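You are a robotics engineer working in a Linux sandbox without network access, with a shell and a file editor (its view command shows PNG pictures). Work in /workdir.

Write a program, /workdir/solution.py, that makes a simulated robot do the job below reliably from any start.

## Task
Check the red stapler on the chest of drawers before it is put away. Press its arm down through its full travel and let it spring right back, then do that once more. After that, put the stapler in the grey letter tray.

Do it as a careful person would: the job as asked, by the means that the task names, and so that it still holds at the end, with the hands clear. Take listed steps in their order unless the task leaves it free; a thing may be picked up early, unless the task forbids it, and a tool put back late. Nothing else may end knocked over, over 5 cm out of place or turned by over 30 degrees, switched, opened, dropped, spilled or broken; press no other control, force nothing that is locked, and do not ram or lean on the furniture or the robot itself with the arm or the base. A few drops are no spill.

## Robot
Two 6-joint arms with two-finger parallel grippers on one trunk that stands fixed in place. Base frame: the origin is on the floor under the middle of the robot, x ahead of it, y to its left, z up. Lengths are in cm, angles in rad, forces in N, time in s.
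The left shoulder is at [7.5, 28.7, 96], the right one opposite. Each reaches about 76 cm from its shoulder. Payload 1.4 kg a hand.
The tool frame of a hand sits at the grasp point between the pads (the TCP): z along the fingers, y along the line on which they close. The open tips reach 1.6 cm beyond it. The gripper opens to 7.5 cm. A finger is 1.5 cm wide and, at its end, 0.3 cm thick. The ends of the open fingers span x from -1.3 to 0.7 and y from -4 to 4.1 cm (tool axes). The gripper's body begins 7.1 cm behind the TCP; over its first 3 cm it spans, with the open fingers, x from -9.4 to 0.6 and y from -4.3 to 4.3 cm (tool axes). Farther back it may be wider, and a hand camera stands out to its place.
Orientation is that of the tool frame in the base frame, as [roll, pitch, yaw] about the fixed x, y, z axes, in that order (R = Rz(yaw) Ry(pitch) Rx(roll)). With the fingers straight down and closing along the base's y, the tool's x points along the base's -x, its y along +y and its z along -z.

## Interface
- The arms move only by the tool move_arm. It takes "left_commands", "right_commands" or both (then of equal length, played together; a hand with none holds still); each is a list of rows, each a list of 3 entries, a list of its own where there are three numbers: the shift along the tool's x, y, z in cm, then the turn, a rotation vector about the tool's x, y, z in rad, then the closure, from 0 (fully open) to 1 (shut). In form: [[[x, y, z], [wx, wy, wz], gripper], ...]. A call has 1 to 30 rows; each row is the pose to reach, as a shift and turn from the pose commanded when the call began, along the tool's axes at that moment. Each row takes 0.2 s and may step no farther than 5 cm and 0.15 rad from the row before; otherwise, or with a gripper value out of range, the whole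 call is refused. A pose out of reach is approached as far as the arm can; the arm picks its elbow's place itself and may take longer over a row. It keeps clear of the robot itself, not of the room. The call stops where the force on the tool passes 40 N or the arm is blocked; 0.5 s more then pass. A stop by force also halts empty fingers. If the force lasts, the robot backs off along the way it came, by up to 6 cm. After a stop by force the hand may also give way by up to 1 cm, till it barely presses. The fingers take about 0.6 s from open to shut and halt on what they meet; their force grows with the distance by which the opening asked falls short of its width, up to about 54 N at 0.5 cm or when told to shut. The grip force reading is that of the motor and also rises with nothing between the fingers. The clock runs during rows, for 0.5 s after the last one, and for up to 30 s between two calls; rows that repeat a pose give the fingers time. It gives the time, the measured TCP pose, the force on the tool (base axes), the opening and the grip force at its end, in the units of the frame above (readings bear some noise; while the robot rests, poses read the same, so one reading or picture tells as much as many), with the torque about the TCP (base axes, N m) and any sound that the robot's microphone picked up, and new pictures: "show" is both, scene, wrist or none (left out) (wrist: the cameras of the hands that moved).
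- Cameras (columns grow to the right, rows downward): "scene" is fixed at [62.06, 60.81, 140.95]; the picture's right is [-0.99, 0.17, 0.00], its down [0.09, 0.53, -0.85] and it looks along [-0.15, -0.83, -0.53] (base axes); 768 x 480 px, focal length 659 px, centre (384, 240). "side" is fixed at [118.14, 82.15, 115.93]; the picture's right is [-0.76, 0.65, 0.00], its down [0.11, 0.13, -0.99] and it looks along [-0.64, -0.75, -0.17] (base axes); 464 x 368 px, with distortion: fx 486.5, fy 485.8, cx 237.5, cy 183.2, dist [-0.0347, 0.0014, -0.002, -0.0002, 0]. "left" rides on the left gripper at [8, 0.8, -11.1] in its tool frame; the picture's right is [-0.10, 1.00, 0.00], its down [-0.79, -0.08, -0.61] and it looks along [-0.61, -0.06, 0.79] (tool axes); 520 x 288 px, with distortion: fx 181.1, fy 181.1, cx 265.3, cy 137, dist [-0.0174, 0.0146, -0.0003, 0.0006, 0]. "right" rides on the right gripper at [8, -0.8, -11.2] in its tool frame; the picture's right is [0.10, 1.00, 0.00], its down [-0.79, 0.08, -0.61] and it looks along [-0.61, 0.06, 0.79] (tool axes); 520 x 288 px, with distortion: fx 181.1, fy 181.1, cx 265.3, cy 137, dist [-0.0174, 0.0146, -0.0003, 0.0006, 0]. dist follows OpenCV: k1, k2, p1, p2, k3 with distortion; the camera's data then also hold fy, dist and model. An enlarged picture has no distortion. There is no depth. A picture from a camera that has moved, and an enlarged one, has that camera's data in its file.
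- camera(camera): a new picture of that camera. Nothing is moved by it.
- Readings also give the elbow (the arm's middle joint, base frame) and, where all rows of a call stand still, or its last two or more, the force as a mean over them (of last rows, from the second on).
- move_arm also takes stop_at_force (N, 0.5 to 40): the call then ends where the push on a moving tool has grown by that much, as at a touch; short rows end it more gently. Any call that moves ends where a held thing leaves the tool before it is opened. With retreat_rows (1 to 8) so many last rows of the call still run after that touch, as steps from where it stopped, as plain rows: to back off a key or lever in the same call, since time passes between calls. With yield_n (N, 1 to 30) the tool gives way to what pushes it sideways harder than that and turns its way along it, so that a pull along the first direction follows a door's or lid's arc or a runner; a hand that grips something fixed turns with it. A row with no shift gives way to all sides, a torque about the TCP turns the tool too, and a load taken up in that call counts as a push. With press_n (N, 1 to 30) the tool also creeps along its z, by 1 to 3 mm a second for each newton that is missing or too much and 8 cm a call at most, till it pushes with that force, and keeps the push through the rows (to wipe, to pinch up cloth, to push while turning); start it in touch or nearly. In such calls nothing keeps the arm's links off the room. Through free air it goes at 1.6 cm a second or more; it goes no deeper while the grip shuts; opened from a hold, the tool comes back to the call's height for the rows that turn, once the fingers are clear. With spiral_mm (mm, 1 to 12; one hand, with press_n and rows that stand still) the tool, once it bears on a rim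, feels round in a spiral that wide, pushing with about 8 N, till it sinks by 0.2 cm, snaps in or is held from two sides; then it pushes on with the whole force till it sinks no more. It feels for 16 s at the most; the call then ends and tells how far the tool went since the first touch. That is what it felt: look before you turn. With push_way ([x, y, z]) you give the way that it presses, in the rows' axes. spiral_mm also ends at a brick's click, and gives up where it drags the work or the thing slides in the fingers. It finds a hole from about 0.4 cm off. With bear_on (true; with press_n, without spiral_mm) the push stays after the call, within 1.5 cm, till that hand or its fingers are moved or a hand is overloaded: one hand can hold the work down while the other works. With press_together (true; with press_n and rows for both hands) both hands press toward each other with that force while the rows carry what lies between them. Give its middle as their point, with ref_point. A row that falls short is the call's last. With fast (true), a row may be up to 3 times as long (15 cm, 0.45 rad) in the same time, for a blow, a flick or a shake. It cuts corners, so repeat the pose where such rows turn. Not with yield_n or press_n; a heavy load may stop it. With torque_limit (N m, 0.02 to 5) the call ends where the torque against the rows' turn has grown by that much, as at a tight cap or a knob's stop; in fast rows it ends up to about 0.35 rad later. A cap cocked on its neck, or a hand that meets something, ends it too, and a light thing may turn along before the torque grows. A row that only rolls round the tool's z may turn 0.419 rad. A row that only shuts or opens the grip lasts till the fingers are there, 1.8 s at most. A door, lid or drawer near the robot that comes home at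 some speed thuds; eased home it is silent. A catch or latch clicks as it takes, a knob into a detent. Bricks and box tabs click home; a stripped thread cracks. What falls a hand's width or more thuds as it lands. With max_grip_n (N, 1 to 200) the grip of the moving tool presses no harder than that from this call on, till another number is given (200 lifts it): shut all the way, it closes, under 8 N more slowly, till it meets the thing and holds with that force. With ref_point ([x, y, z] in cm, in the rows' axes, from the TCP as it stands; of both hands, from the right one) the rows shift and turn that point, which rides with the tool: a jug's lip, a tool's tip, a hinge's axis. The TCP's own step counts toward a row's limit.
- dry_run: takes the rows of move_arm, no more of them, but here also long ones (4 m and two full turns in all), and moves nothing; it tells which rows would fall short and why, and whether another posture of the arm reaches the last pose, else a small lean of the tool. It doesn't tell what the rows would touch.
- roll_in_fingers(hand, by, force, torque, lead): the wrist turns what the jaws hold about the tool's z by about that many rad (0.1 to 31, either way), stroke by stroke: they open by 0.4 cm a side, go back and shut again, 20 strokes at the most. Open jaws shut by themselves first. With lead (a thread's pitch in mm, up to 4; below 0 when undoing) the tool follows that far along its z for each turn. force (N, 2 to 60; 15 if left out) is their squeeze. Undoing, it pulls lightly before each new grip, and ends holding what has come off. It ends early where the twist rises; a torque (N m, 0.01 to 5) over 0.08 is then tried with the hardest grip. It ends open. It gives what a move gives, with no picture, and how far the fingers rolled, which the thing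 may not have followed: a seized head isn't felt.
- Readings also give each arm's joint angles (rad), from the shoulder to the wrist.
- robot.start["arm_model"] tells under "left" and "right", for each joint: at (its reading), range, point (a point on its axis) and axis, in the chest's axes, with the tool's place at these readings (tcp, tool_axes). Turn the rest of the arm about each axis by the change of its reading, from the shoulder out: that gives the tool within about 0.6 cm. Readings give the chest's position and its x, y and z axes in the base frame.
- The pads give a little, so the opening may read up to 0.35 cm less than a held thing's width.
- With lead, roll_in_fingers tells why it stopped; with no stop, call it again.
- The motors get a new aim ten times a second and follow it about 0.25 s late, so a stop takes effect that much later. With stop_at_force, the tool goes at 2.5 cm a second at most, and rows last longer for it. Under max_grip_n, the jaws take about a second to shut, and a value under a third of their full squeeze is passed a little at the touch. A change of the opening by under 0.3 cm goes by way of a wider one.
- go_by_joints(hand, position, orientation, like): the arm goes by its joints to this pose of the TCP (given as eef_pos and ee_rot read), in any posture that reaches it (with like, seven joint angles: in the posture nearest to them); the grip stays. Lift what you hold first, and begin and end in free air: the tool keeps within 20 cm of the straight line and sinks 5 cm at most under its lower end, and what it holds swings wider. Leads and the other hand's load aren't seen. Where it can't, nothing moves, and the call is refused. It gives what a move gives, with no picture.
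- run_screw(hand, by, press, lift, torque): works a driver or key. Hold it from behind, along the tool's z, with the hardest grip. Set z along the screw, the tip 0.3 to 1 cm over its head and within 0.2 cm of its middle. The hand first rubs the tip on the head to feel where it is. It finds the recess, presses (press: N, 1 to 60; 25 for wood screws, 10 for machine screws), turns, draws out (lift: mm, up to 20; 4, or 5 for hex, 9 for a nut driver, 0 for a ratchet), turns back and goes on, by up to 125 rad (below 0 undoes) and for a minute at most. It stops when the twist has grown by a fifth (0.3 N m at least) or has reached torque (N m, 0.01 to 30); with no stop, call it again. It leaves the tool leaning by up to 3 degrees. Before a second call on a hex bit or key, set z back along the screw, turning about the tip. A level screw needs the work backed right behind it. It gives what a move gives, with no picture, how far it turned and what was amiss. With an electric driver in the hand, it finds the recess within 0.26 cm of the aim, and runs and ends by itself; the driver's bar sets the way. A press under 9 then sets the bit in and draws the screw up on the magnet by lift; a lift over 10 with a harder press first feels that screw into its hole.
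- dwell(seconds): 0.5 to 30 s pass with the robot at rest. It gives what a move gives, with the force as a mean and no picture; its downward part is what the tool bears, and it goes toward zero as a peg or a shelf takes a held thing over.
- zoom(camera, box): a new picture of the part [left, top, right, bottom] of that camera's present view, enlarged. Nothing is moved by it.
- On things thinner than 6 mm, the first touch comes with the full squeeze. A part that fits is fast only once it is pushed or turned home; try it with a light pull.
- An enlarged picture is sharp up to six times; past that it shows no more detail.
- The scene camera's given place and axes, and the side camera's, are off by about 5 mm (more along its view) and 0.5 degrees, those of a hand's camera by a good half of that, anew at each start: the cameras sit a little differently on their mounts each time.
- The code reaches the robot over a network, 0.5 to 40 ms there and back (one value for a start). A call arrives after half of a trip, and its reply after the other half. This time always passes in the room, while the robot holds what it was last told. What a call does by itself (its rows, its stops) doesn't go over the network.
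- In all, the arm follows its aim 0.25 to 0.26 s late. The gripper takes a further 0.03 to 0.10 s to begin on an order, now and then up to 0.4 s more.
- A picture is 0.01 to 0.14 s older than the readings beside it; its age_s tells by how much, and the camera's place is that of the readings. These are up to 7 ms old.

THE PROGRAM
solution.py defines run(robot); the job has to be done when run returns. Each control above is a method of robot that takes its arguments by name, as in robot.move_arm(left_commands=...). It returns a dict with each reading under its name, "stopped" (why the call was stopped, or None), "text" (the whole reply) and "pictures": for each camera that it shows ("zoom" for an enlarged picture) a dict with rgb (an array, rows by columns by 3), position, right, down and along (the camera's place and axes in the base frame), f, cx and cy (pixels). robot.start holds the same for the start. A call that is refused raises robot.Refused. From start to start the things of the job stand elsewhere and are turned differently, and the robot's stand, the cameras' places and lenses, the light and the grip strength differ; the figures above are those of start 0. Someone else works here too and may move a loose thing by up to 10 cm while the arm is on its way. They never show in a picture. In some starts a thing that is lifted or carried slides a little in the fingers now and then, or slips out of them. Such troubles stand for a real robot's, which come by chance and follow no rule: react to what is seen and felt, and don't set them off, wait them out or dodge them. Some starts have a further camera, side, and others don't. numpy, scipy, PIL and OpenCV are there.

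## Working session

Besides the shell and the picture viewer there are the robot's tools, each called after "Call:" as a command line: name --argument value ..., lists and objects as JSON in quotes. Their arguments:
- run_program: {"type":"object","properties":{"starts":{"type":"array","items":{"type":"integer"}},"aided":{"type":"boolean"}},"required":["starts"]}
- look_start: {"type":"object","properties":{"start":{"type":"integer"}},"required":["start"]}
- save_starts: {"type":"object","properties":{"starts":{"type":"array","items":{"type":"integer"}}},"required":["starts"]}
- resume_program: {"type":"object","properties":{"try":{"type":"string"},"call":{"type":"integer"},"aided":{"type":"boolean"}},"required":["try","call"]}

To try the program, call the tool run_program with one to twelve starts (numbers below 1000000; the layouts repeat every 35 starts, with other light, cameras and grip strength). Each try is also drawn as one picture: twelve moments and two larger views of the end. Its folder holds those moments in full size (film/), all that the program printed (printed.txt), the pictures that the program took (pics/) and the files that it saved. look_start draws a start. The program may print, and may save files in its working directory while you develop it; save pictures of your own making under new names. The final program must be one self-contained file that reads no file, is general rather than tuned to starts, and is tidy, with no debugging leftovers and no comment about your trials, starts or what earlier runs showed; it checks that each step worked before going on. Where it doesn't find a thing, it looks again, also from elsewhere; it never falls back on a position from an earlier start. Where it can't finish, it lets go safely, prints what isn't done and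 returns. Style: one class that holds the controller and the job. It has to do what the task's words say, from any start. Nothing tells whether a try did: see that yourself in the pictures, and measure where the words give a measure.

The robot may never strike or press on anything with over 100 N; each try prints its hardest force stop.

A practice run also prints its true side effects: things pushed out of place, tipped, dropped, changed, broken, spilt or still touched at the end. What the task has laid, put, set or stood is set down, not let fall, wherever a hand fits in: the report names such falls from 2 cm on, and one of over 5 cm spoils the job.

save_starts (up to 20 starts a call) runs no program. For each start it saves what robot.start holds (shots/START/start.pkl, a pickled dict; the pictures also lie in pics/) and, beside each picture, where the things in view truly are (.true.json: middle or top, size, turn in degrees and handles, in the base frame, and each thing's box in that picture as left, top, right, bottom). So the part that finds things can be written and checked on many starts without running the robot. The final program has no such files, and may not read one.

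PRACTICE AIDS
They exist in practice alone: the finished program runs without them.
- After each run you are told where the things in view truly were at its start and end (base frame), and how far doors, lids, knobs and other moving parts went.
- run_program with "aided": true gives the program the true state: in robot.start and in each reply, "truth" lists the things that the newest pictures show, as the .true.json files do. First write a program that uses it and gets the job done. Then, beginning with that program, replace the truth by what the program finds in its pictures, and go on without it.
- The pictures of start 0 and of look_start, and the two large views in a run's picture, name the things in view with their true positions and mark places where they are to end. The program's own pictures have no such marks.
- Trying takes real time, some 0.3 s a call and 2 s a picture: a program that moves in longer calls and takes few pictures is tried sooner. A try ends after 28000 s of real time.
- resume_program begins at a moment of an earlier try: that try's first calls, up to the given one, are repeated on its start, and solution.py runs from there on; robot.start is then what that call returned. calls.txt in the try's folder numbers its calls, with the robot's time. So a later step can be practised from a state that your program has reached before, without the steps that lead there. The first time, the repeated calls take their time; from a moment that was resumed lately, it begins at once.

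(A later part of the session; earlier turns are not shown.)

Call:
run_program --starts '[310,302,320,321,322,323,324,325,327,328,329,330]' --aided true

```text
start 310: the program ran to its end; ended at 116 s after 108 calls; force stops 0; side effects: none; picture: runs/042_start310/film.png
truly, at the start (base frame, cm): stapler arm middle [70.4, 8.1, 84.1], turned to -0.0 degrees (shut 0.0, open 9.0); stapler middle [70.3, 8.1, 81.6], turned -2.0 degrees; tray top [65.0, -13.0, 80.4], turned 108.0 degrees; index card middle [63.3, 27.0, 80.1], turned -88.0 degrees; letter tray middle [65.0, -13.0, 83.2], turned 108.0 degrees
truly, at the end (base frame, cm): stapler arm middle [55.4, -14.3, 84.5], turned to -0.0 degrees (shut 0.0, open 9.0); stapler middle [55.4, -14.2, 82.0], turned -72.0 degrees; tray top [65.0, -13.1, 80.4], turned 108.0 degrees; index card middle [63.3, 27.0, 80.1], turned -88.0 degrees; cream paper creaser middle [68.6, 15.5, 80.3], turned -177.0 degrees
truly, parts that move: stapler arm turns from 0 (shut) to 9 (open) degrees: -0 at the start, -0 to 9 on the way, -0 at the end; top chest drawer slides from 0 (shut) to 343 (open) mm: 0 at the start, 0 to 0 on the way, 0 at the end; dial turns from 0 (shut) to 355 (open) degrees: 0 at the start, 0 to 0 on the way, 0 at the end; second chest drawer slides from 0 (shut) to 343 (open) mm: 0 at the start, 0 to 0 on the way, 0 at the end
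## Done P P r0.89 h3.9/52

start 302: the program ran to its end; ended at 628 s after 462 calls; force stops 0; side effects: none; picture: runs/042_start302/film.png
truly, at the start (base frame, cm): stapler arm middle [69.1, 1.8, 84.1], turned to -0.0 degrees (shut 0.0, open 9.0); stapler middle [69.2, 1.8, 81.6], turned 158.0 degrees; tray top [57.8, -15.4, 80.4], turned -135.0 degrees; letter tray middle [57.8, -15.4, 83.2], turned -135.0 degrees
truly, at the end (base frame, cm): stapler arm middle [66.0, -1.7, 81.8], turned to -0.0 degrees (shut 0.0, open 9.0); stapler middle [67.0, 0.6, 81.9], turned 160.0 degrees; tray top [56.9, -16.8, 80.4], turned -132.0 degrees; letter tray middle [56.9, -16.8, 83.2], turned -132.0 degrees
truly, parts that move: stapler arm turns from 0 (shut) to 9 (open) degrees: -0 at the start, -0 to 9 on the way, -0 at the end; top chest drawer slides from 0 (shut) to 343 (open) mm: 0 at the start, 0 to 0 on the way, 0 at the end; dial turns from 0 (shut) to 355 (open) degrees: 0 at the start, 0 to 0 on the way, 0 at the end; second chest drawer slides from 0 (shut) to 343 (open) mm: 0 at the start, 0 to 0 on the way, 0 at the end
## Stopped, because the stapler could not be carried into the tray. Not done: 0 of the two presses, and setting the stapler down in the letter tray. look_closely@21 P P r0.60 h4.0/57 still_held@117 r0.86 h3.9/49 still_held@171 look_closely@201 look_closely@214 look_closely@227 look_closely@240 stapler_stayed@252 sink_to@274 grip@274 sink_to@308 grip@308 sink_to@340 grip@340 sink_to@373 grip@373 sink_to@408 grip@408 sink_to@444 grip@444 STOP@113 STOP@167

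start 320: the program ran to its end; ended at 116 s after 108 calls; force stops 0; side effects: none; picture: runs/042_start320/film.png
truly, at the start (base frame, cm): stapler arm middle [62.7, 5.2, 84.1], turned to -0.0 degrees (shut 0.0, open 9.0); stapler middle [62.8, 5.1, 81.6], turned 140.0 degrees; tray top [51.7, -12.1, 80.4], turned -130.0 degrees; letter tray middle [51.7, -12.1, 83.2], turned -130.0 degrees
truly, at the end (base frame, cm): stapler arm middle [51.2, -14.2, 84.5], turned to -0.0 degrees (shut 0.0, open 9.0); stapler middle [51.2, -14.3, 82.0], turned 122.0 degrees; tray top [51.7, -12.1, 80.4], turned -129.0 degrees; letter tray middle [51.7, -12.1, 83.2], turned -129.0 degrees
truly, parts that move: stapler arm turns from 0 (shut) to 9 (open) degrees: -0 at the start, -0 to 9 on the way, -0 at the end; top chest drawer slides from 0 (shut) to 343 (open) mm: 0 at the start, 0 to 0 on the way, 0 at the end; dial turns from 0 (shut) to 355 (open) degrees: 0 at the start, 0 to 0 on the way, 0 at the end; second chest drawer slides from 0 (shut) to 343 (open) mm: 0 at the start, 0 to 0 on the way, 0 at the end
## Done P P r0.90 h3.0/49

start 321: the program ran to its end; ended at 109 s after 108 calls; force stops 0; side effects: none; picture: runs/042_start321/film.png
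truly, at the start (base frame, cm): stapler arm middle [65.0, 4.7, 84.1], turned to -0.0 degrees (shut 0.0, open 9.0); stapler middle [64.8, 4.7, 81.6], turned -28.0 degrees; tray top [54.6, -13.2, 80.4], turned -141.0 degrees; letter tray middle [54.6, -13.2, 83.2], turned -141.0 degrees
truly, at the end (base frame, cm): stapler arm middle [54.0, -12.2, 84.5], turned to -0.0 degrees (shut 0.0, open 9.0); stapler middle [53.9, -12.1, 82.0], turned -26.0 degrees; tray top [54.6, -13.2, 80.4], turned -141.0 degrees; letter tray middle [54.6, -13.2, 83.2], turned -141.0 degrees
truly, parts that move: stapler arm turns from 0 (shut) to 9 (open) degrees: -0 at the start, -0 to 9 on the way, -0 at the end; top chest drawer slides from 0 (shut) to 343 (open) mm: 0 at the start, 0 to 0 on the way, 0 at the end; dial turns from 0 (shut) to 355 (open) degrees: 0 at the start, 0 to 0 on the way, 0 at the end; second chest drawer slides from 0 (shut) to 343 (open) mm: 0 at the start, 0 to 0 on the way, 0 at the end
## Done P P ~ r0.86 h3.7/53 h5.0/59

start 322: the program ran to its end; ended at 110 s after 108 calls; force stops 0; side effects: none; picture: runs/042_start322/film.png
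truly, at the start (base frame, cm): stapler arm middle [63.3, 14.1, 84.1], turned to -0.0 degrees (shut 0.0, open 9.0); stapler middle [63.4, 14.0, 81.6], turned 135.0 degrees; tray top [51.9, -8.3, 80.4], turned -97.0 degrees; letter tray middle [51.9, -8.3, 83.2], turned -97.0 degrees
truly, at the end (base frame, cm): stapler arm middle [52.0, -10.1, 84.5], turned to -0.0 degrees (shut 0.0, open 9.0); stapler middle [52.1, -10.2, 82.0], turned 137.0 degrees; tray top [51.9, -8.4, 80.4], turned -97.0 degrees; letter tray middle [51.9, -8.4, 83.2], turned -97.0 degrees
truly, parts that move: stapler arm turns from 0 (shut) to 9 (open) degrees: -0 at the start, -0 to 9 on the way, -0 at the end; dial turns from 0 (shut) to 355 (open) degrees: 0 at the start, 0 to 0 on the way, 0 at the end; top chest drawer slides from 0 (shut) to 343 (open) mm: 0 at the start, 0 to 0 on the way, 0 at the end; second chest drawer slides from 0 (shut) to 343 (open) mm: 0 at the start, 0 to 0 on the way, 0 at the end
## Done P P r0.89 h3.0/42

start 323: the program ran to its end; ended at 159 s after 141 calls; force stops 0; side effects: none; picture: runs/042_start323/film.png
truly, at the start (base frame, cm): stapler arm middle [66.3, 7.9, 84.1], turned to -0.0 degrees (shut 0.0, open 9.0); stapler middle [66.3, 8.0, 81.6], turned -69.0 degrees; tray top [56.9, -14.5, 80.4], turned -135.0 degrees; letter tray middle [56.9, -14.5, 83.2], turned -135.0 degrees
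truly, at the end (base frame, cm): stapler arm middle [51.6, -13.9, 84.5], turned to -0.0 degrees (shut 0.0, open 9.0); stapler middle [51.5, -13.8, 82.0], turned -51.0 degrees; tray top [57.0, -14.6, 80.4], turned -135.0 degrees; letter tray middle [57.0, -14.6, 83.2], turned -135.0 degrees
truly, parts that move: stapler arm turns from 0 (shut) to 9 (open) degrees: -0 at the start, -0 to 9 on the way, -0 at the end; top chest drawer slides from 0 (shut) to 343 (open) mm: 0 at the start, 0 to 0 on the way, 0 at the end; dial turns from 0 (shut) to 355 (open) degrees: 0 at the start, 0 to 0 on the way, 0 at the end; second chest drawer slides from 0 (shut) to 343 (open) mm: 0 at the start, 0 to 0 on the way, 0 at the end
## Done look_closely@27 P P r0.63 h3.4/52

start 324: the program ran to its end; ended at 109 s after 112 calls; force stops 0; side effects: none; picture: runs/042_start324/film.png
truly, at the start (base frame, cm): stapler arm middle [61.4, 16.8, 84.1], turned to -0.0 degrees (shut 0.0, open 9.0); stapler middle [61.6, 16.8, 81.6], turned -179.0 degrees; tray top [57.6, -8.8, 80.4], turned -135.0 degrees; letter tray middle [57.6, -8.8, 83.2], turned -135.0 degrees
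truly, at the end (base frame, cm): stapler arm middle [53.9, -3.6, 84.5], turned to -0.0 degrees (shut 0.0, open 9.0); stapler middle [54.1, -3.7, 82.0], turned 135.0 degrees; tray top [57.7, -8.9, 80.4], turned -135.0 degrees; letter tray middle [57.7, -8.9, 83.2], turned -135.0 degrees
truly, parts that move: stapler arm turns from 0 (shut) to 9 (open) degrees: -0 at the start, -0 to 9 on the way, -0 at the end; top chest drawer slides from 0 (shut) to 343 (open) mm: 0 at the start, 0 to 0 on the way, 0 at the end; dial turns from 0 (shut) to 355 (open) degrees: 0 at the start, 0 to 0 on the way, 0 at the end; second chest drawer slides from 0 (shut) to 343 (open) mm: 0 at the start, 0 to 0 on the way, 0 at the end
## Done P P r0.93 h3.3/34

start 325: the program ran to its end; ended at 163 s after 160 calls; force stops 0; side effects: none; picture: runs/042_start325/film.png
truly, at the start (base frame, cm): stapler arm middle [72.7, 12.5, 84.1], turned to -0.0 degrees (shut 0.0, open 9.0); stapler middle [72.6, 12.5, 81.6], turned -25.0 degrees; tray top [57.3, -4.8, 80.4], turned 50.0 degrees; letter tray middle [57.3, -4.8, 83.2], turned 50.0 degrees
truly, at the end (base frame, cm): stapler arm middle [59.8, -8.5, 84.5], turned to -0.0 degrees (shut 0.0, open 9.0); stapler middle [59.7, -8.4, 82.0], turned -44.0 degrees; tray top [57.9, -5.3, 80.4], turned 50.0 degrees; letter tray middle [57.9, -5.3, 83.2], turned 50.0 degrees
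truly, parts that move: stapler arm turns from 0 (shut) to 9 (open) degrees: -0 at the start, -0 to 9 on the way, -0 at the end; top chest drawer slides from 0 (shut) to 343 (open) mm: 0 at the start, 0 to 0 on the way, 0 at the end; dial turns from 0 (shut) to 355 (open) degrees: 0 at the start, 0 to 0 on the way, 0 at the end; second chest drawer slides from 0 (shut) to 343 (open) mm: 0 at the start, 0 to 0 on the way, 0 at the end
## Done P P r0.82 h3.5/51 still_held@82 r0.91 h3.4/48 STOP@78

start 327: the program ran to its end; ended at 108 s after 107 calls; force stops 0; side effects: none; picture: runs/042_start327/film.png
truly, at the start (base frame, cm): stapler arm middle [66.6, 16.1, 84.1], turned to -0.0 degrees (shut 0.0, open 9.0); stapler middle [66.5, 16.2, 81.6], turned -47.0 degrees; tray top [56.8, -9.4, 80.4], turned 126.0 degrees; letter tray middle [56.8, -9.4, 83.2], turned 126.0 degrees
truly, at the end (base frame, cm): stapler arm middle [56.7, -7.5, 84.5], turned to -0.0 degrees (shut 0.0, open 9.0); stapler middle [56.6, -7.4, 82.0], turned -53.0 degrees; tray top [57.0, -9.6, 80.4], turned 126.0 degrees; letter tray middle [57.0, -9.6, 83.2], turned 126.0 degrees
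truly, parts that move: stapler arm turns from 0 (shut) to 9 (open) degrees: -0 at the start, -0 to 9 on the way, -0 at the end; top chest drawer slides from 0 (shut) to 343 (open) mm: 0 at the start, 0 to 0 on the way, 0 at the end; dial turns from 0 (shut) to 355 (open) degrees: 0 at the start, 0 to 0 on the way, 0 at the end; second chest drawer slides from 0 (shut) to 343 (open) mm: 0 at the start, 0 to 0 on the way, 0 at the end
## Done P P r0.87 h3.6/38 h3.9/47

start 328: the program ran to its end; ended at 103 s after 105 calls; force stops 0; side effects: none; picture: runs/042_start328/film.png
truly, at the start (base frame, cm): stapler arm middle [59.4, 15.1, 84.1], turned to -0.0 degrees (shut 0.0, open 9.0); stapler middle [59.3, 15.2, 81.6], turned -46.0 degrees; tray top [56.7, -12.0, 80.4], turned -149.0 degrees; letter tray middle [56.7, -12.0, 83.2], turned -149.0 degrees; cream paper creaser middle [65.9, 19.7, 80.3], turned 138.0 degrees
truly, at the end (base frame, cm): stapler arm middle [50.4, -9.8, 84.5], turned to -0.0 degrees (shut 0.0, open 9.0); stapler middle [50.3, -9.7, 82.0], turned -59.0 degrees; tray top [56.9, -12.2, 80.4], turned -149.0 degrees; cream paper creaser middle [65.9, 19.7, 80.3], turned 138.0 degrees; letter tray middle [56.9, -12.2, 83.2], turned -149.0 degrees; index card middle [70.3, 31.5, 80.1], turned -133.0 degrees
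truly, parts that move: stapler arm turns from 0 (shut) to 9 (open) degrees: -0 at the start, -0 to 9 on the way, -0 at the end; top chest drawer slides from 0 (shut) to 343 (open) mm: 0 at the start, 0 to 0 on the way, 0 at the end; dial turns from 0 (shut) to 355 (open) degrees: 0 at the start, 0 to 0 on the way, 0 at the end; second chest drawer slides from 0 (shut) to 343 (open) mm: 0 at the start, 0 to 0 on the way, 0 at the end
## Done P P r0.88 h3.5/37

start 329: the program ran to its end; ended at 101 s after 105 calls; force stops 0; side effects: none; picture: runs/042_start329/film.png
truly, at the start (base frame, cm): stapler arm middle [58.7, 7.7, 84.1], turned to -0.0 degrees (shut 0.0, open 9.0); stapler middle [58.8, 7.6, 81.6], turned 127.0 degrees; tray top [55.5, -13.2, 80.4], turned 44.0 degrees; letter tray middle [55.5, -13.2, 83.2], turned 44.0 degrees; cream paper creaser middle [65.8, 11.6, 80.3], turned 138.0 degrees
truly, at the end (base frame, cm): stapler arm middle [52.0, -7.8, 84.5], turned to -0.0 degrees (shut 0.0, open 9.0); stapler middle [52.1, -7.9, 82.0], turned 134.0 degrees; tray top [55.5, -13.2, 80.4], turned 44.0 degrees; letter tray middle [55.5, -13.2, 83.2], turned 44.0 degrees; cream paper creaser middle [65.8, 11.6, 80.3], turned 138.0 degrees; index card middle [70.1, 23.5, 80.1], turned -133.0 degrees
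truly, parts that move: stapler arm turns from 0 (shut) to 9 (open) degrees: -0 at the start, -0 to 9 on the way, -0 at the end; top chest drawer slides from 0 (shut) to 343 (open) mm: 0 at the start, 0 to 0 on the way, 0 at the end; dial turns from 0 (shut) to 355 (open) degrees: 0 at the start, 0 to 0 on the way, 0 at the end; second chest drawer slides from 0 (shut) to 343 (open) mm: 0 at the start, 0 to 0 on the way, 0 at the end
## Done P P r0.92 h3.6/46

start 330: the program ran to its end; ended at 199 s after 203 calls; force stops 0; side effects: none; picture: runs/042_start330/film.png
truly, at the start (base frame, cm): stapler arm middle [58.0, 4.6, 84.1], turned to -0.0 degrees (shut 0.0, open 9.0); stapler middle [57.9, 4.6, 81.6], turned -15.0 degrees; tray top [50.8, -15.7, 80.4], turned -135.0 degrees; letter tray middle [50.8, -15.7, 83.2], turned -135.0 degrees
truly, at the end (base frame, cm): stapler arm middle [49.9, -16.6, 84.5], turned to -0.0 degrees (shut 0.0, open 9.0); stapler middle [49.9, -16.5, 82.0], turned -81.0 degrees; tray top [50.7, -15.8, 80.4], turned -135.0 degrees; letter tray middle [50.7, -15.8, 83.2], turned -135.0 degrees
truly, parts that move: stapler arm turns from 0 (shut) to 9 (open) degrees: -0 at the start, -0 to 9 on the way, -0 at the end; top chest drawer slides from 0 (shut) to 343 (open) mm: 0 at the start, 0 to 0 on the way, 0 at the end; dial turns from 0 (shut) to 355 (open) degrees: 0 at the start, 0 to 0 on the way, 0 at the end; second chest drawer slides from 0 (shut) to 343 (open) mm: 0 at the start, 0 to 0 on the way, 0 at the end
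## Done P stroke@34 look_closely@38 P P r0.86 h3.6/52 still_held@125 r0.92 h4.3/52 STOP@121
```

```bash
cd /workdir/dev; ls; cat build.sh; wc -l p1_head.py p2_see.py p3_plan.py p4_job.py; ls /workdir/runs | tail -20
```

```text
base.py
build.sh
ed.py
fitshape.py
fitshape2.py
kin.py
mkset.py
p1_head.py
p2_see.py
p2_v3.py
p2_v4.py
p3_plan.py
p3_v2.py
p3_v3.py
p3_v4.py
p4_job.py
p4_old.py
p4_v2.py
p4_v3.py
p4_v4.py
per.py
replay.py
rest.sh
sheet.py
sol.py
strokes.sh
tall.pkl
tall.py
tall2.py
tall_old.pkl
tblock.py
tblock2.py
tblock3.py
tfing.py
tgap.py
thand.py
tmag.py
tmag2.py
tov2.py
tover.py
tplan.py
tpost.py
tr.sh
tsim.py
tst.py
ttm.py
ttray.py
ttray2.py
wrap.py
x_block.py
x_drop.py
x_look.py
x_noside.py
x_post.py
x_press.py
x_tip.py
#!/bin/bash
cd /workdir/dev; cat p1_head.py p2_see.py p3_plan.py p4_job.py > sol.py
if [ "$1" = final ]; then cp sol.py ../solution.py; else cat sol.py wrap.py $1 > ../solution.py; fi
python3 -m py_compile ../solution.py && wc -l sol.py
   88 p1_head.py
  305 p2_see.py
  218 p3_plan.py
  505 p4_job.py
 1116 total
041_start310
041_start311
041_start312
041_start313
041_start314
041_start316
041_start317
041_start318
042_start302
042_start310
042_start320
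042_start321
042_start322
042_start323
042_start324
042_start325
042_start327
042_start328
042_start329
042_start330
```

```bash
cd /workdir/dev; cat p1_head.py p4_job.py
```

```text
"""Press the red stapler's arm down twice, then set the stapler into the grey letter tray.

Lengths are in cm and angles in rad. A pose is a place and a matrix whose columns are its axes.
The stapler's origin is the middle of its sole, with x toward its nose and z up.
"""
import contextlib

import cv2
import numpy as np
from scipy.optimize import least_squares
from scipy.spatial.transform import Rotation

UP = np.array([0.0, 0.0, 1.0])
LEVEL = np.array([1.0, 1.0, 0.0])
TOP = 80.0  # height of the chest of drawers
TRAVEL_HEIGHT = TOP + 19.0  # the hand clears what stands on the chest

# The letter tray: half width and length, heights over the chest, half width of its open end.
TRAY_HALF = np.array([12.6, 17.1])
TRAY_WALL, TRAY_LIP, TRAY_FLOOR = 6.5, 1.2, 0.4
TRAY_MOUTH = 9.7

# The stapler's red arm as cross sections: x, half width, underside, top.
ARM_SECTIONS = np.array([
    (-7.02, 0.87, 3.22, 3.84), (-6.65, 1.59, 2.55, 4.01), (-6.06, 1.73, 2.39, 4.14),
    (-2.84, 1.82, 3.06, 4.88), (0.63, 1.82, 3.56, 5.47), (3.33, 1.83, 3.90, 5.64),
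    (5.54, 1.74, 4.04, 5.58), (6.56, 1.55, 4.16, 5.52), (7.09, 0.75, 4.57, 5.44)])
ARM_MIDDLE = np.array([0.0, 0.0, 4.2])
HINGE = np.array([-5.9, 0.0, 2.4])
FULL_TRAVEL = np.radians(9)
STAPLER_HALF = np.array([7.5, 1.9])
STAPLER_WEIGHT = 2.3  # N
PRESS_TORQUE = 50.0  # N cm about the hinge, to begin with
RED, DULL = 0.35, 0.1  # the redness of brown wood lies between these

FINGERTIP = np.array([0.2, 0.0, 1.4])  # centre of the rounded end of the shut fingers
FULL_OPENING = 7.5
JOINT_STIFFNESS = (8000, 8000, 8000, 8000, 1100, 1000, 1000)  # N cm per rad
# How far the joints may stand from their readings, and a fixed camera's places from the true ones.
HAND_DOUBT = np.array([0.012, 0.024, 0.0, 0.022, 0.04, 0.035, 0.047, 1.0, 1.0, 0.3])


# ---------------------------------------------------------------- geometry

def turn(vector):
    return Rotation.from_rotvec(vector).as_matrix()


def turn_of(matrix):
    return Rotation.from_matrix(matrix).as_rotvec()


def grid(*axes):
    return np.stack(np.meshgrid(*axes, indexing="ij"), -1).reshape(-1, len(axes)).astype(float)


def eased(count):
    """Shares from 0 to 1 that start and end slowly."""
    time = np.linspace(0, 1, count + 1)[1:]
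    return time ** 2 * (3 - 2 * time)


def level_way(yaw):
    return np.stack([np.cos(yaw), np.sin(yaw), np.zeros_like(yaw)], -1)


def yaw_of(way):
    return np.arctan2(way[..., 1], way[..., 0])


def tool_axes(heading, lean):
    """Fingers down, leaning forward toward the heading, and closing level across it."""
    ahead = level_way(heading)
    lean = np.asarray(lean)[..., None]
    z = ahead * np.sin(lean) - UP * np.cos(lean)
    y = np.cross(UP, ahead)
    return np.stack([np.cross(y, z), y, z], -1)


def seen_from(spot, points):
    """Level coordinates of points in the frame of something at spot = (x, y, yaw)."""
    return (points[..., :2] - spot[:2]) @ turn(UP * spot[2])[:2, :2]


def outside_box(flat, half):
    """Signed level distance from the outline of a rectangle."""
    over = np.abs(flat) - half
    return np.linalg.norm(np.maximum(over, 0), axis=-1) + np.minimum(over.max(-1), 0)


# ---------------------------------------------------------------- the job

class StaplerJob:
    """Drives the left hand through the job, checking each step by sight and by feel."""

    def __init__(self, robot):
        self.robot = robot
        self.reading = robot.start
        self.cameras = [name for name in ("scene", "side") if name in robot.start["pictures"]]
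        self.arm = arm_dimensions(robot.start, "left")
        self.hand_errors = np.zeros(len(HAND_DOUBT))
        self.command = self.aim = pose_in(robot.start, "left")
        heading = yaw_of(self.aim[0] - self.arm["shoulder"])
        self.home = self.aim[0] + 3.0 * level_way(heading), tool_axes(heading, 0.2)
        self.effort = 0.0  # downward push that the command holds beyond the aim
        self.adrift = False  # after a stop, the command is only roughly known
        self.opening = FULL_OPENING
        self.stapler = self.tray = None
        self.staplers_seen, self.trays_seen = {}, {}  # by each fixed camera
        self.camera_errors = {name: np.zeros(3) for name in self.cameras}
        self.times_hidden = 0  # how often no fixed camera showed the tray
        self.droop = 0.0  # of the stapler's arm between the last two close looks
        self.held = None  # the stapler in the tool frame, as seen when it was gripped
        self.hold = self.first_hold = None  # see hold_of
        self.picked_at = None  # tool pose of the last grip
        self.margin = 1.8  # room wanted between the fingers and the tray
        self.presses = 0

    # ------------------------------------------------------------ moving

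    def measured(self):
        return as_true(self.arm, *pose_in(self.reading, "left"))

    def tip_height(self):
        place, axes = self.measured()
        return place[2] + axes[2] @ FINGERTIP

    def lag(self):
        """How far the hand stands above its aim."""
        return self.measured()[0][2] - self.aim[0][2]

    def joints(self):
        return joint_lines(self.robot.start["arm_model"]["left"], self.reading["left_joint angles"])

    def reckon(self):
        """Work out how far the hand's readings are off in the present posture."""
        aim = as_read(self.arm, *self.aim)
        error = error_modes(self.joints(), np.zeros(3)) @ self.hand_errors
        self.arm.update(shift=error[:3], skew=turn(error[3:]))
        self.aim = as_true(self.arm, *aim)

    def play(self, steps):
        """Run through the steps (place, axes, effort); False if the robot stopped short."""
        joints, (origin, frame) = self.joints(), self.command
        commands = [bearing_down(joints, *as_read(self.arm, *pose), effort) for *pose, effort in steps]
        closure = float(1 - self.opening / FULL_OPENING)
        self.reading = self.robot.move_arm(left_commands=[
            [(frame.T @ (place - origin)).tolist(), turn_of(frame.T @ axes).tolist(), closure]
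            for place, axes in commands])
        if self.reading["stopped"] or "out of reach" in self.reading["text"]:
            self.command, self.aim, self.effort = pose_in(self.reading, "left"), self.measured(), 0.0
            self.adrift = True
            return False
        self.command, self.aim, self.effort = commands[-1], steps[-1][:2], steps[-1][2]
        self.reckon()
        return True

    def move(self, place, axes=None, effort=None, pace=1.2):
        """Ease along a straight line, kept within reach, at about pace cm or N a row."""
        (origin, frame), push = self.aim, self.effort
        swing = np.zeros(3) if axes is None else turn_of(axes @ frame.T)
        more = 0.0 if effort is None else effort - push
        rows = int(max((np.linalg.norm(place - origin) + abs(more)) / pace, np.linalg.norm(swing) / 0.06)) + 3
        legs = -(-rows // 30)
        for leg in range(legs):
            steps = []
            for share in (leg + eased(-(-rows // legs))) / legs:
                turned = turn(share * swing) @ frame
                reached = within_reach(self.arm, origin + share * (place - origin), turned)
                steps.append((reached, turned, push + share * more))
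            if not self.play(steps):
                return False
        return True

    def rise(self, by, **how):
        return self.move(self.aim[0] + by * UP, **how)

    def move_over(self, place, axes):
        return self.move(np.r_[place[:2], self.aim[0][2]], axes, pace=1.6)

    def regain_command(self):
        """In free air, give the arm an absolute command again after a stop has left it with an unknown one."""
        if self.adrift:
            with contextlib.suppress(self.robot.Refused):
                self.reading = self.robot.go_by_joints(
                    hand="left", position=self.command[0].tolist(), like=self.reading["left_joint angles"],
                    orientation=Rotation.from_matrix(self.command[1]).as_euler("xyz").tolist())
                self.adrift = False

    def travel(self, place, axes):
        """Go to a pose by way of a height at which the hand clears what stands on the chest."""
        near = np.linalg.norm((place - self.aim[0])[:2]) < 10 and np.linalg.norm(turn_of(axes @ self.aim[1].T)) < 0.6
        height = max(height_over_tray(self.aim[1]), height_over_tray(axes)) + 2.5 if near else TRAVEL_HEIGHT
        if height > self.aim[0][2] + 1:
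            self.rise(height - self.aim[0][2])
        self.regain_command()
        self.move(np.r_[place[:2], max(height, place[2])], axes, pace=1.2 if near else 2.0)
        if height > place[2]:
            self.move(place, axes)

    def line_up(self, place, axes):
        """Go to a pose and take out the level error that the soft joints leave."""
        self.regain_command()
        self.move(place, axes, pace=0.8)
        for _ in range(3):
            error = (place - self.measured()[0]) * LEVEL
            if abs(error @ across(self.stapler)) < 0.25 and np.linalg.norm(error) < 0.6:
                break
            self.move(self.aim[0] + error)

    def sink_to(self, height):
        """Lower the hand by degrees; False if something holds it up."""
        for _ in range(6):
            missing = self.measured()[0][2] - height
            if missing < 0.45 or not self.rise(-min(missing, 2.8), pace=0.6) or self.lag() > 2.6:
                break
        return self.measured()[0][2] - height < 0.9

    def set_opening(self, opening):
        self.opening = opening
        self.play([(*self.aim, self.effort)] * 4)

    def park_right_hand(self):
        """Draw the idle hand back toward its shoulder if it hangs where the left arm must pass."""
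        place, axes = pose_in(self.reading, "right")
        parked = arm_dimensions(self.robot.start, "right")["shoulder"] + [16, 7, 3]
        if place[1] > parked[1] + 1.5:
            rows = [[(share * axes.T @ (parked - place)).tolist(), [0, 0, 0], 0] for share in eased(12)]
            self.reading = self.robot.move_arm(right_commands=rows)

    # ------------------------------------------------------------ looking

    def view(self, camera):
        return make_view(self.robot.camera(camera=camera)["pictures"][camera])

    def hand_view(self):
        """The view from the hand, at its true pose, once it has settled in the play of its joints."""
        view = None
        for _ in range(6):
            self.reading = self.robot.dwell(seconds=0.5)
            before, view = view, self.view("left")
            if before and alike(before, view):
                break
        back = self.arm["skew"].T
        return dict(view, **{key: back @ view[key] for key in ("right", "down", "along")},
                    position=self.measured()[0] + back @ (view["position"] - self.reading["left_eef_pos"]))

    def close_up(self, camera, stapler):
        """An enlarged view from a fixed camera, just wide enough for the stapler."""
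        picture = self.robot.start["pictures"][camera]
        half = 10.5 * picture["f"] / np.linalg.norm(middle_of(stapler) - picture["position"])
        size = np.array(picture["rgb"].shape[1::-1])
        centre = project(picture, middle_of(stapler)).clip(half, size - half)
        box = np.r_[centre - half, centre + half].round().astype(int).tolist()
        return make_view(self.robot.zoom(camera=camera, box=box)["pictures"]["zoom"])

    def locate_stapler(self, cameras):
        """Find the stapler with these fixed cameras, or else with the hand's; False if none shows it."""
        fits = {}
        for camera in cameras:
            rough = find_stapler(self.view(camera))
            if rough:
                fits[camera] = find_stapler(self.close_up(camera, rough)) or rough
        self.staplers_seen = {camera: fit for camera, fit in fits.items() if badness(fit) < 36} or fits
        found = next(iter(self.staplers_seen.values()), None) or find_stapler(self.hand_view())
        for camera, fit in fits.items():
            error = (middle_of(fit) - middle_of(found)) * LEVEL
            if np.linalg.norm(error) < 5:
                self.camera_errors[camera] = error
        self.stapler = found or self.stapler
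        return found is not None

    def stapler_stayed(self):
        """Whether a fixed camera still shows the stapler where it found it."""
        for camera, known in self.staplers_seen.items():
            fit = refit_stapler(self.close_up(camera, known), known, FROM_AFAR)
            if fit and np.linalg.norm(middle_of(fit) - middle_of(known)) < 0.8:
                return True
        return False

    def locate_tray(self, least_match=0.55):
        """Bring the tray's spot up to date; False if no camera shows it well enough."""
        views = {}
        for camera in self.cameras:
            views[camera] = self.view(camera)
            if camera in self.trays_seen and tray_unchanged(*self.trays_seen[camera], views[camera]):
                return True
        found = {}
        for camera, view in views.items():
            known = self.trays_seen[camera][0] if camera in self.trays_seen else None
            match, spot = find_tray(view, known)
            if match > least_match:
                found[camera] = (spot, view)
        if found:
            camera = next(iter(found))
            self.trays_seen, self.tray = found, found[camera][0] - self.camera_errors[camera]
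        return bool(found)

    def tray_stayed(self):
        """Whether the tray is where it was. If it is hidden, that calls for a look from elsewhere the first time."""
        was = self.tray
        if not self.locate_tray():
            self.times_hidden += 1
            return self.times_hidden > 1
        x, y, yaw = self.tray - was
        return np.linalg.norm([x, y, 15 * np.sin(yaw)]) < 1.0

    def survey(self):
        """Find the stapler and the tray, with the hand out of the way; if need be, from elsewhere."""
        vantages = [self.home] + [(self.arm["shoulder"] + out * level_way(yaw) + 6 * UP, tool_axes(yaw, 0.2))
                                  for out, yaw in ((28, 0.9), (40, -0.55), (28, -0.1))]
        if self.tray is not None:
            vantages[1:1] = [lookout_pose(self.arm, place) for place in (self.tray, self.stapler["place"])]
        for least_match in (0.6, 0.48):
            for place, axes in vantages:
                if np.linalg.norm(place - self.aim[0]) > 4:
                    self.park_right_hand()
                    self.travel(place, axes)
                if self.locate_stapler(self.cameras) and self.locate_tray(least_match):
                    return
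        raise RuntimeError("the stapler and the tray could not both be found")

    def fit_from_hand(self, guesses, doubt):
        view = self.hand_view()
        fits = [fit_stapler(view, outline, guess, doubt) for outline in red_outlines(view) for guess in guesses]
        fits = [fit for fit in fits if fit["filled"] > 0.7 and fit["on_edge"] > 0.55]
        return min(fits, key=lambda fit: fit["cost"], default=None)

    def look_closely(self, limit=1.5, doubt=0.4):
        """Correct the hand's errors by how its camera shows the stapler; False if that is off by over the limit."""
        middle, axes = middle_of(self.stapler), self.stapler["axes"]
        modes = error_modes(self.joints(), middle - self.measured()[0])
        fit = self.fit_from_hand([stapler_at(middle, axes)], doubt * np.eye(8, 6) @ modes)
        if not fit or np.linalg.norm((middle_of(fit) - middle)[:2]) > limit:
            return False
        if fit["axes"][:, 0] @ axes[:, 0] < np.cos(0.2):
            return False
        self.hand_errors = self.hand_errors + doubt * fit["change"]
        self.droop = (axes - fit["axes"])[2, 0]
        self.reckon()
        return True

    def take_bearings(self):
        """Find the things from afar, then match the hand to them from where its camera sees the whole stapler."""
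        for attempt in range(5):
            self.survey()
            self.park_right_hand()
            self.opening = FULL_OPENING
            self.travel(*lookout_pose(self.arm, self.stapler["place"]))
            if attempt > 2 or not self.staplers_seen:
                self.locate_stapler([])
            if self.look_closely(limit=5.0 if self.stapler_stayed() else 1.5 + 1.5 * attempt, doubt=1.0):
                return
        raise RuntimeError("the hand's camera does not show the stapler where the fixed cameras do")

    def travel_seen(self, pressed):
        """The most travel that these fixed cameras' views show against new ones, or None if it was hidden."""
        travels = []
        for camera, view in pressed.items():
            known = self.staplers_seen[camera]
            at_rest = refit_stapler(self.close_up(camera, known), known, FROM_AFAR)
            down = at_rest and refit_stapler(view, at_rest, ONLY_TRAVEL)
            if down:
                travels.append(down["travel"])
        return max(travels, default=None)

    def choose(self, plan):
        style, cost = plan(self.arm, self.stapler, self.tray, self.margin)
        if cost > 300:
            raise RuntimeError("the stapler stands where the hand cannot get at it")
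        return style

    def hover(self, pose_of, style, height):
        """Line the hand up over the stapler by sight; False if the stapler has been moved."""
        for _ in range(3):
            place, axes = pose_of(self.stapler, style)
            self.line_up(place + height * UP, axes)
            if not self.look_closely():
                return False
            if abs((pose_of(self.stapler, style)[0] - self.measured()[0]) @ across(self.stapler)) < 0.3:
                break
        return True

    def approach(self, plan, pose_of, height, opening):
        """Bring the hand over the stapler, starting over whenever something has been moved meanwhile."""
        for _ in range(5):
            style = self.choose(plan)
            place, axes = pose_of(self.stapler, style)
            self.travel(np.r_[place[:2], max(place[2] + height + 1.5, height_over_tray(axes) + 2.0)], axes)
            if self.look_closely() and self.tray_stayed():
                self.opening = opening
                if self.hover(pose_of, style, height) and self.tray_stayed():
                    return style
            self.take_bearings()
        raise RuntimeError("the hand could not be lined up with the stapler")

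    # ------------------------------------------------------------ pressing

    def press_twice(self):
        style = None
        for _ in range(6):
            if style is None:
                style = self.approach(plan_press, press_pose, 1.6, opening=0.0)
            went_through = self.stroke(style)
            in_place = self.look_closely()
            if in_place and self.droop > FULL_TRAVEL / 2:
                raise RuntimeError("the stapler's arm did not spring back")
            self.presses += bool(went_through)
            if not (in_place and (self.presses == 2 or self.hover(press_pose, style, 1.6))):
                self.take_bearings()
                style = None
            if self.presses == 2:
                return
        raise RuntimeError("the stapler's arm did not go through its travel")

    def stroke(self, style):
        """Press the arm down to its stop, no harder than it takes, and lift off; True if it went all the way."""
        touch, axes = press_pose(self.stapler, style)
        bottom = press_pose(self.stapler, style, FULL_TRAVEL)[0]
        correction = (self.aim[0] - self.measured()[0]) * LEVEL
        effort, heard = PRESS_TORQUE / (style[0] - HINGE[0]), False
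        for step, harder in enumerate((1.0, 1.06, 1.18, 1.35, 1.55, 1.8, 2.05)):
            height, at_stop = self.tip_height(), heard
            lead = 0.3 * min(step + 1, 4) * axes[:, 2]  # along the fingers, where the wrist gives least
            free = self.move(bottom + correction + lead, axes, effort * harder, pace=1.0)
            heard = heard or "thud" in self.reading["text"]
            held_by_spring = "blocked" in self.reading["text"] and not heard
            stalled = step > 2 and height - self.tip_height() < 0.15
            short = self.measured()[0][2] - bottom[2]
            if at_stop or stalled or short < -2.0 or not (free or held_by_spring):
                break
        pressed = {} if heard else {name: self.close_up(name, seen) for name, seen in self.staplers_seen.items()}
        self.move(touch + correction + 3.5 * UP, axes, effort=0.0, pace=1.6)
        self.regain_command()
        travel = self.travel_seen(pressed)
        if travel is not None:
            return travel > 0.88 * FULL_TRAVEL
        return short > -2.0 if heard else stalled and -1.2 < short < 0.6

    # ------------------------------------------------------------ putting away

    def seen_in_fingers(self, held):
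        """Bring the stapler's pose in the tool frame up to date, if the hand's camera shows enough of it."""
        place, axes = self.measured()
        fit = self.fit_from_hand([carried(held, place - sag * UP, axes) for sag in (0.0, 1.0)], IN_FINGERS)
        return relative(fit, *self.measured()) if fit else held

    def feels_held(self):
        if not 2.4 < self.reading["left_grip_width"] < (5.4 if on_its_side(self.stapler) else 4.6):
            self.held = None
        return self.held is not None

    def still_held(self):
        """See whether the stapler has slid in the fingers, and feel whether it is still between them."""
        slide = hold_of(self.seen_in_fingers(self.held), self.stapler) - hold_of(self.held, self.stapler)
        self.hold = self.first_hold + slide * np.any(np.abs(slide) > [0.12, 0.8, 0.8])
        return self.feels_held()

    def between_fingers(self):
        """Whether the stapler still shows between the open fingers, unless the tray's wall hides it."""
        view = self.hand_view()
        outside = outside_box(seen_from(self.tray, np.array([view["position"], self.stapler["place"]])), TRAY_HALF) > 0
        return outside[0] != outside[1] or red_share(view, self.stapler) > 0.5

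    def grip(self):
        style = self.approach(plan_grip, grip_pose, 4.8, opening=FULL_OPENING)
        if not self.sink_to(grip_pose(self.stapler, style)[0][2]):
            self.margin += 1.0
            return False
        if not self.between_fingers():
            return False
        self.set_opening(0.0)
        place, axes = self.picked_at = self.measured()
        side = across(self.stapler)
        square = turn(np.cross(axes[:, 1], side) * np.sign(axes[:, 1] @ side)) @ axes
        held = relative(self.stapler, place - style[4] * side, square)  # the fingers centre it and turn it square
        self.hold = self.first_hold = hold_of(held, self.stapler)
        self.held = self.seen_in_fingers(held)
        return self.feels_held()

    def comes_free(self):
        """Try a small lift, and put the stapler back if the tray comes along."""
        self.rise(self.lag() + 2.0, effort=-STAPLER_WEIGHT, pace=0.8)
        if not self.still_held():
            return False
        if self.tray_stayed():
            return True
        self.put_back()
        return False

    def lift_clear(self):
        """Raise the stapler over the tray's rim, and higher again if it slides down in the fingers."""
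        for _ in range(3):
            missing = TOP + TRAY_WALL + 4.0 + self.hold[1] + 0.3 * abs(self.hold[2]) - self.aim[0][2]
            if missing < 0.8:
                break
            self.rise(missing, effort=-STAPLER_WEIGHT)
            if not self.still_held():
                return False
        return True

    def resting_pose(self):
        lean, height, ahead = self.hold
        return plan_set_down(self.arm, self.tray, lean, height, [ahead], self.margin)[0][1:]

    def carry(self):
        """Bring the stapler into the tray and rest it on the floor there; False if it was lost."""
        for attempt in range(5):
            if not self.lift_clear():
                return False
            if attempt:
                self.move_over(*self.picked_at)
                self.locate_tray(0.48)
            self.move_over(*self.resting_pose())
            if not self.still_held():
                return False
            if not self.tray_stayed():
                continue
            place, axes = self.resting_pose()
            self.move(place + 2.0 * UP, axes, pace=0.9)
            if not self.still_held():
                return False
            if self.lag() < 2.4 and self.tray_stayed() and self.rest_on(TOP + TRAY_FLOOR):
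                return True
            self.margin += 1.0
        raise RuntimeError("the stapler could not be brought down in the tray")

    def rest_on(self, level):
        """Lower the stapler till its weight is taken over; False if that was not at this level."""
        self.rise(level + self.hold[1] - self.aim[0][2], effort=0.0, pace=0.6)
        for _ in range(4):
            height = self.tip_height()
            self.rise(0.0, effort=self.effort + 0.9)
            if height - self.tip_height() < 0.35:
                break
        return self.lag() < (TRAY_WALL - TRAY_FLOOR) / 2

    def put_back(self):
        self.move_over(*self.picked_at)
        self.rest_on(TOP)

    def let_go(self):
        """Open the fingers, note where that leaves the stapler, and lift the hand clear."""
        if self.held:
            now, lay = carried(self.held, *self.measured()), self.stapler
            swing = turn(UP * (yaw_of(now["axes"][:, 0]) - yaw_of(lay["axes"][:, 0])))
            self.stapler = stapler_at(np.r_[middle_of(now)[:2], middle_of(lay)[2] + TRAY_FLOOR], swing @ lay["axes"])
        self.set_opening(self.opening or float(np.clip(self.reading["left_grip_width"] + 2.7, 6.0, FULL_OPENING)))
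        self.held = None
        self.rise(max(TOP + 13.0 - self.aim[0][2], 0.0), effort=0.0, pace=1.0)

    def lies_in_tray(self):
        ends = middle_of(self.stapler) + np.outer([-1, 1], STAPLER_HALF[0] * self.stapler["axes"][:, 0])
        return outside_box(seen_from(self.tray, ends), TRAY_HALF).max() < 0

    def seen_in_tray(self):
        """Check by sight that the stapler lies in the tray now that the hand is off it."""
        self.travel(*lookout_pose(self.arm, self.stapler["place"]))
        if not (self.look_closely(limit=2.5, doubt=1.0) and self.locate_tray()):
            self.take_bearings()
        return self.lies_in_tray()

    def put_away(self):
        for _ in range(8):
            set_down = self.grip() and self.comes_free() and self.carry()
            self.let_go()
            if set_down and self.seen_in_tray():
                return
            self.take_bearings()
        raise RuntimeError("the stapler could not be carried into the tray")

    def withdraw(self):
        """Put down whatever is still held, and take the hand away."""
        with contextlib.suppress(self.robot.Refused):
            if self.held and self.lift_clear():
                self.put_back()
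                self.let_go()
            self.travel(*self.home)

    def run(self):
        try:
            self.take_bearings()
            self.press_twice()
            self.put_away()
            print("Done: the stapler was pressed twice and lies in the letter tray.")
        except (RuntimeError, self.robot.Refused) as problem:
            print(f"Stopped, because {problem}. Not done: {2 - self.presses} of the two presses, "
                  "and setting the stapler down in the letter tray.")
        self.withdraw()


def run(robot):
    StaplerJob(robot).run()
```

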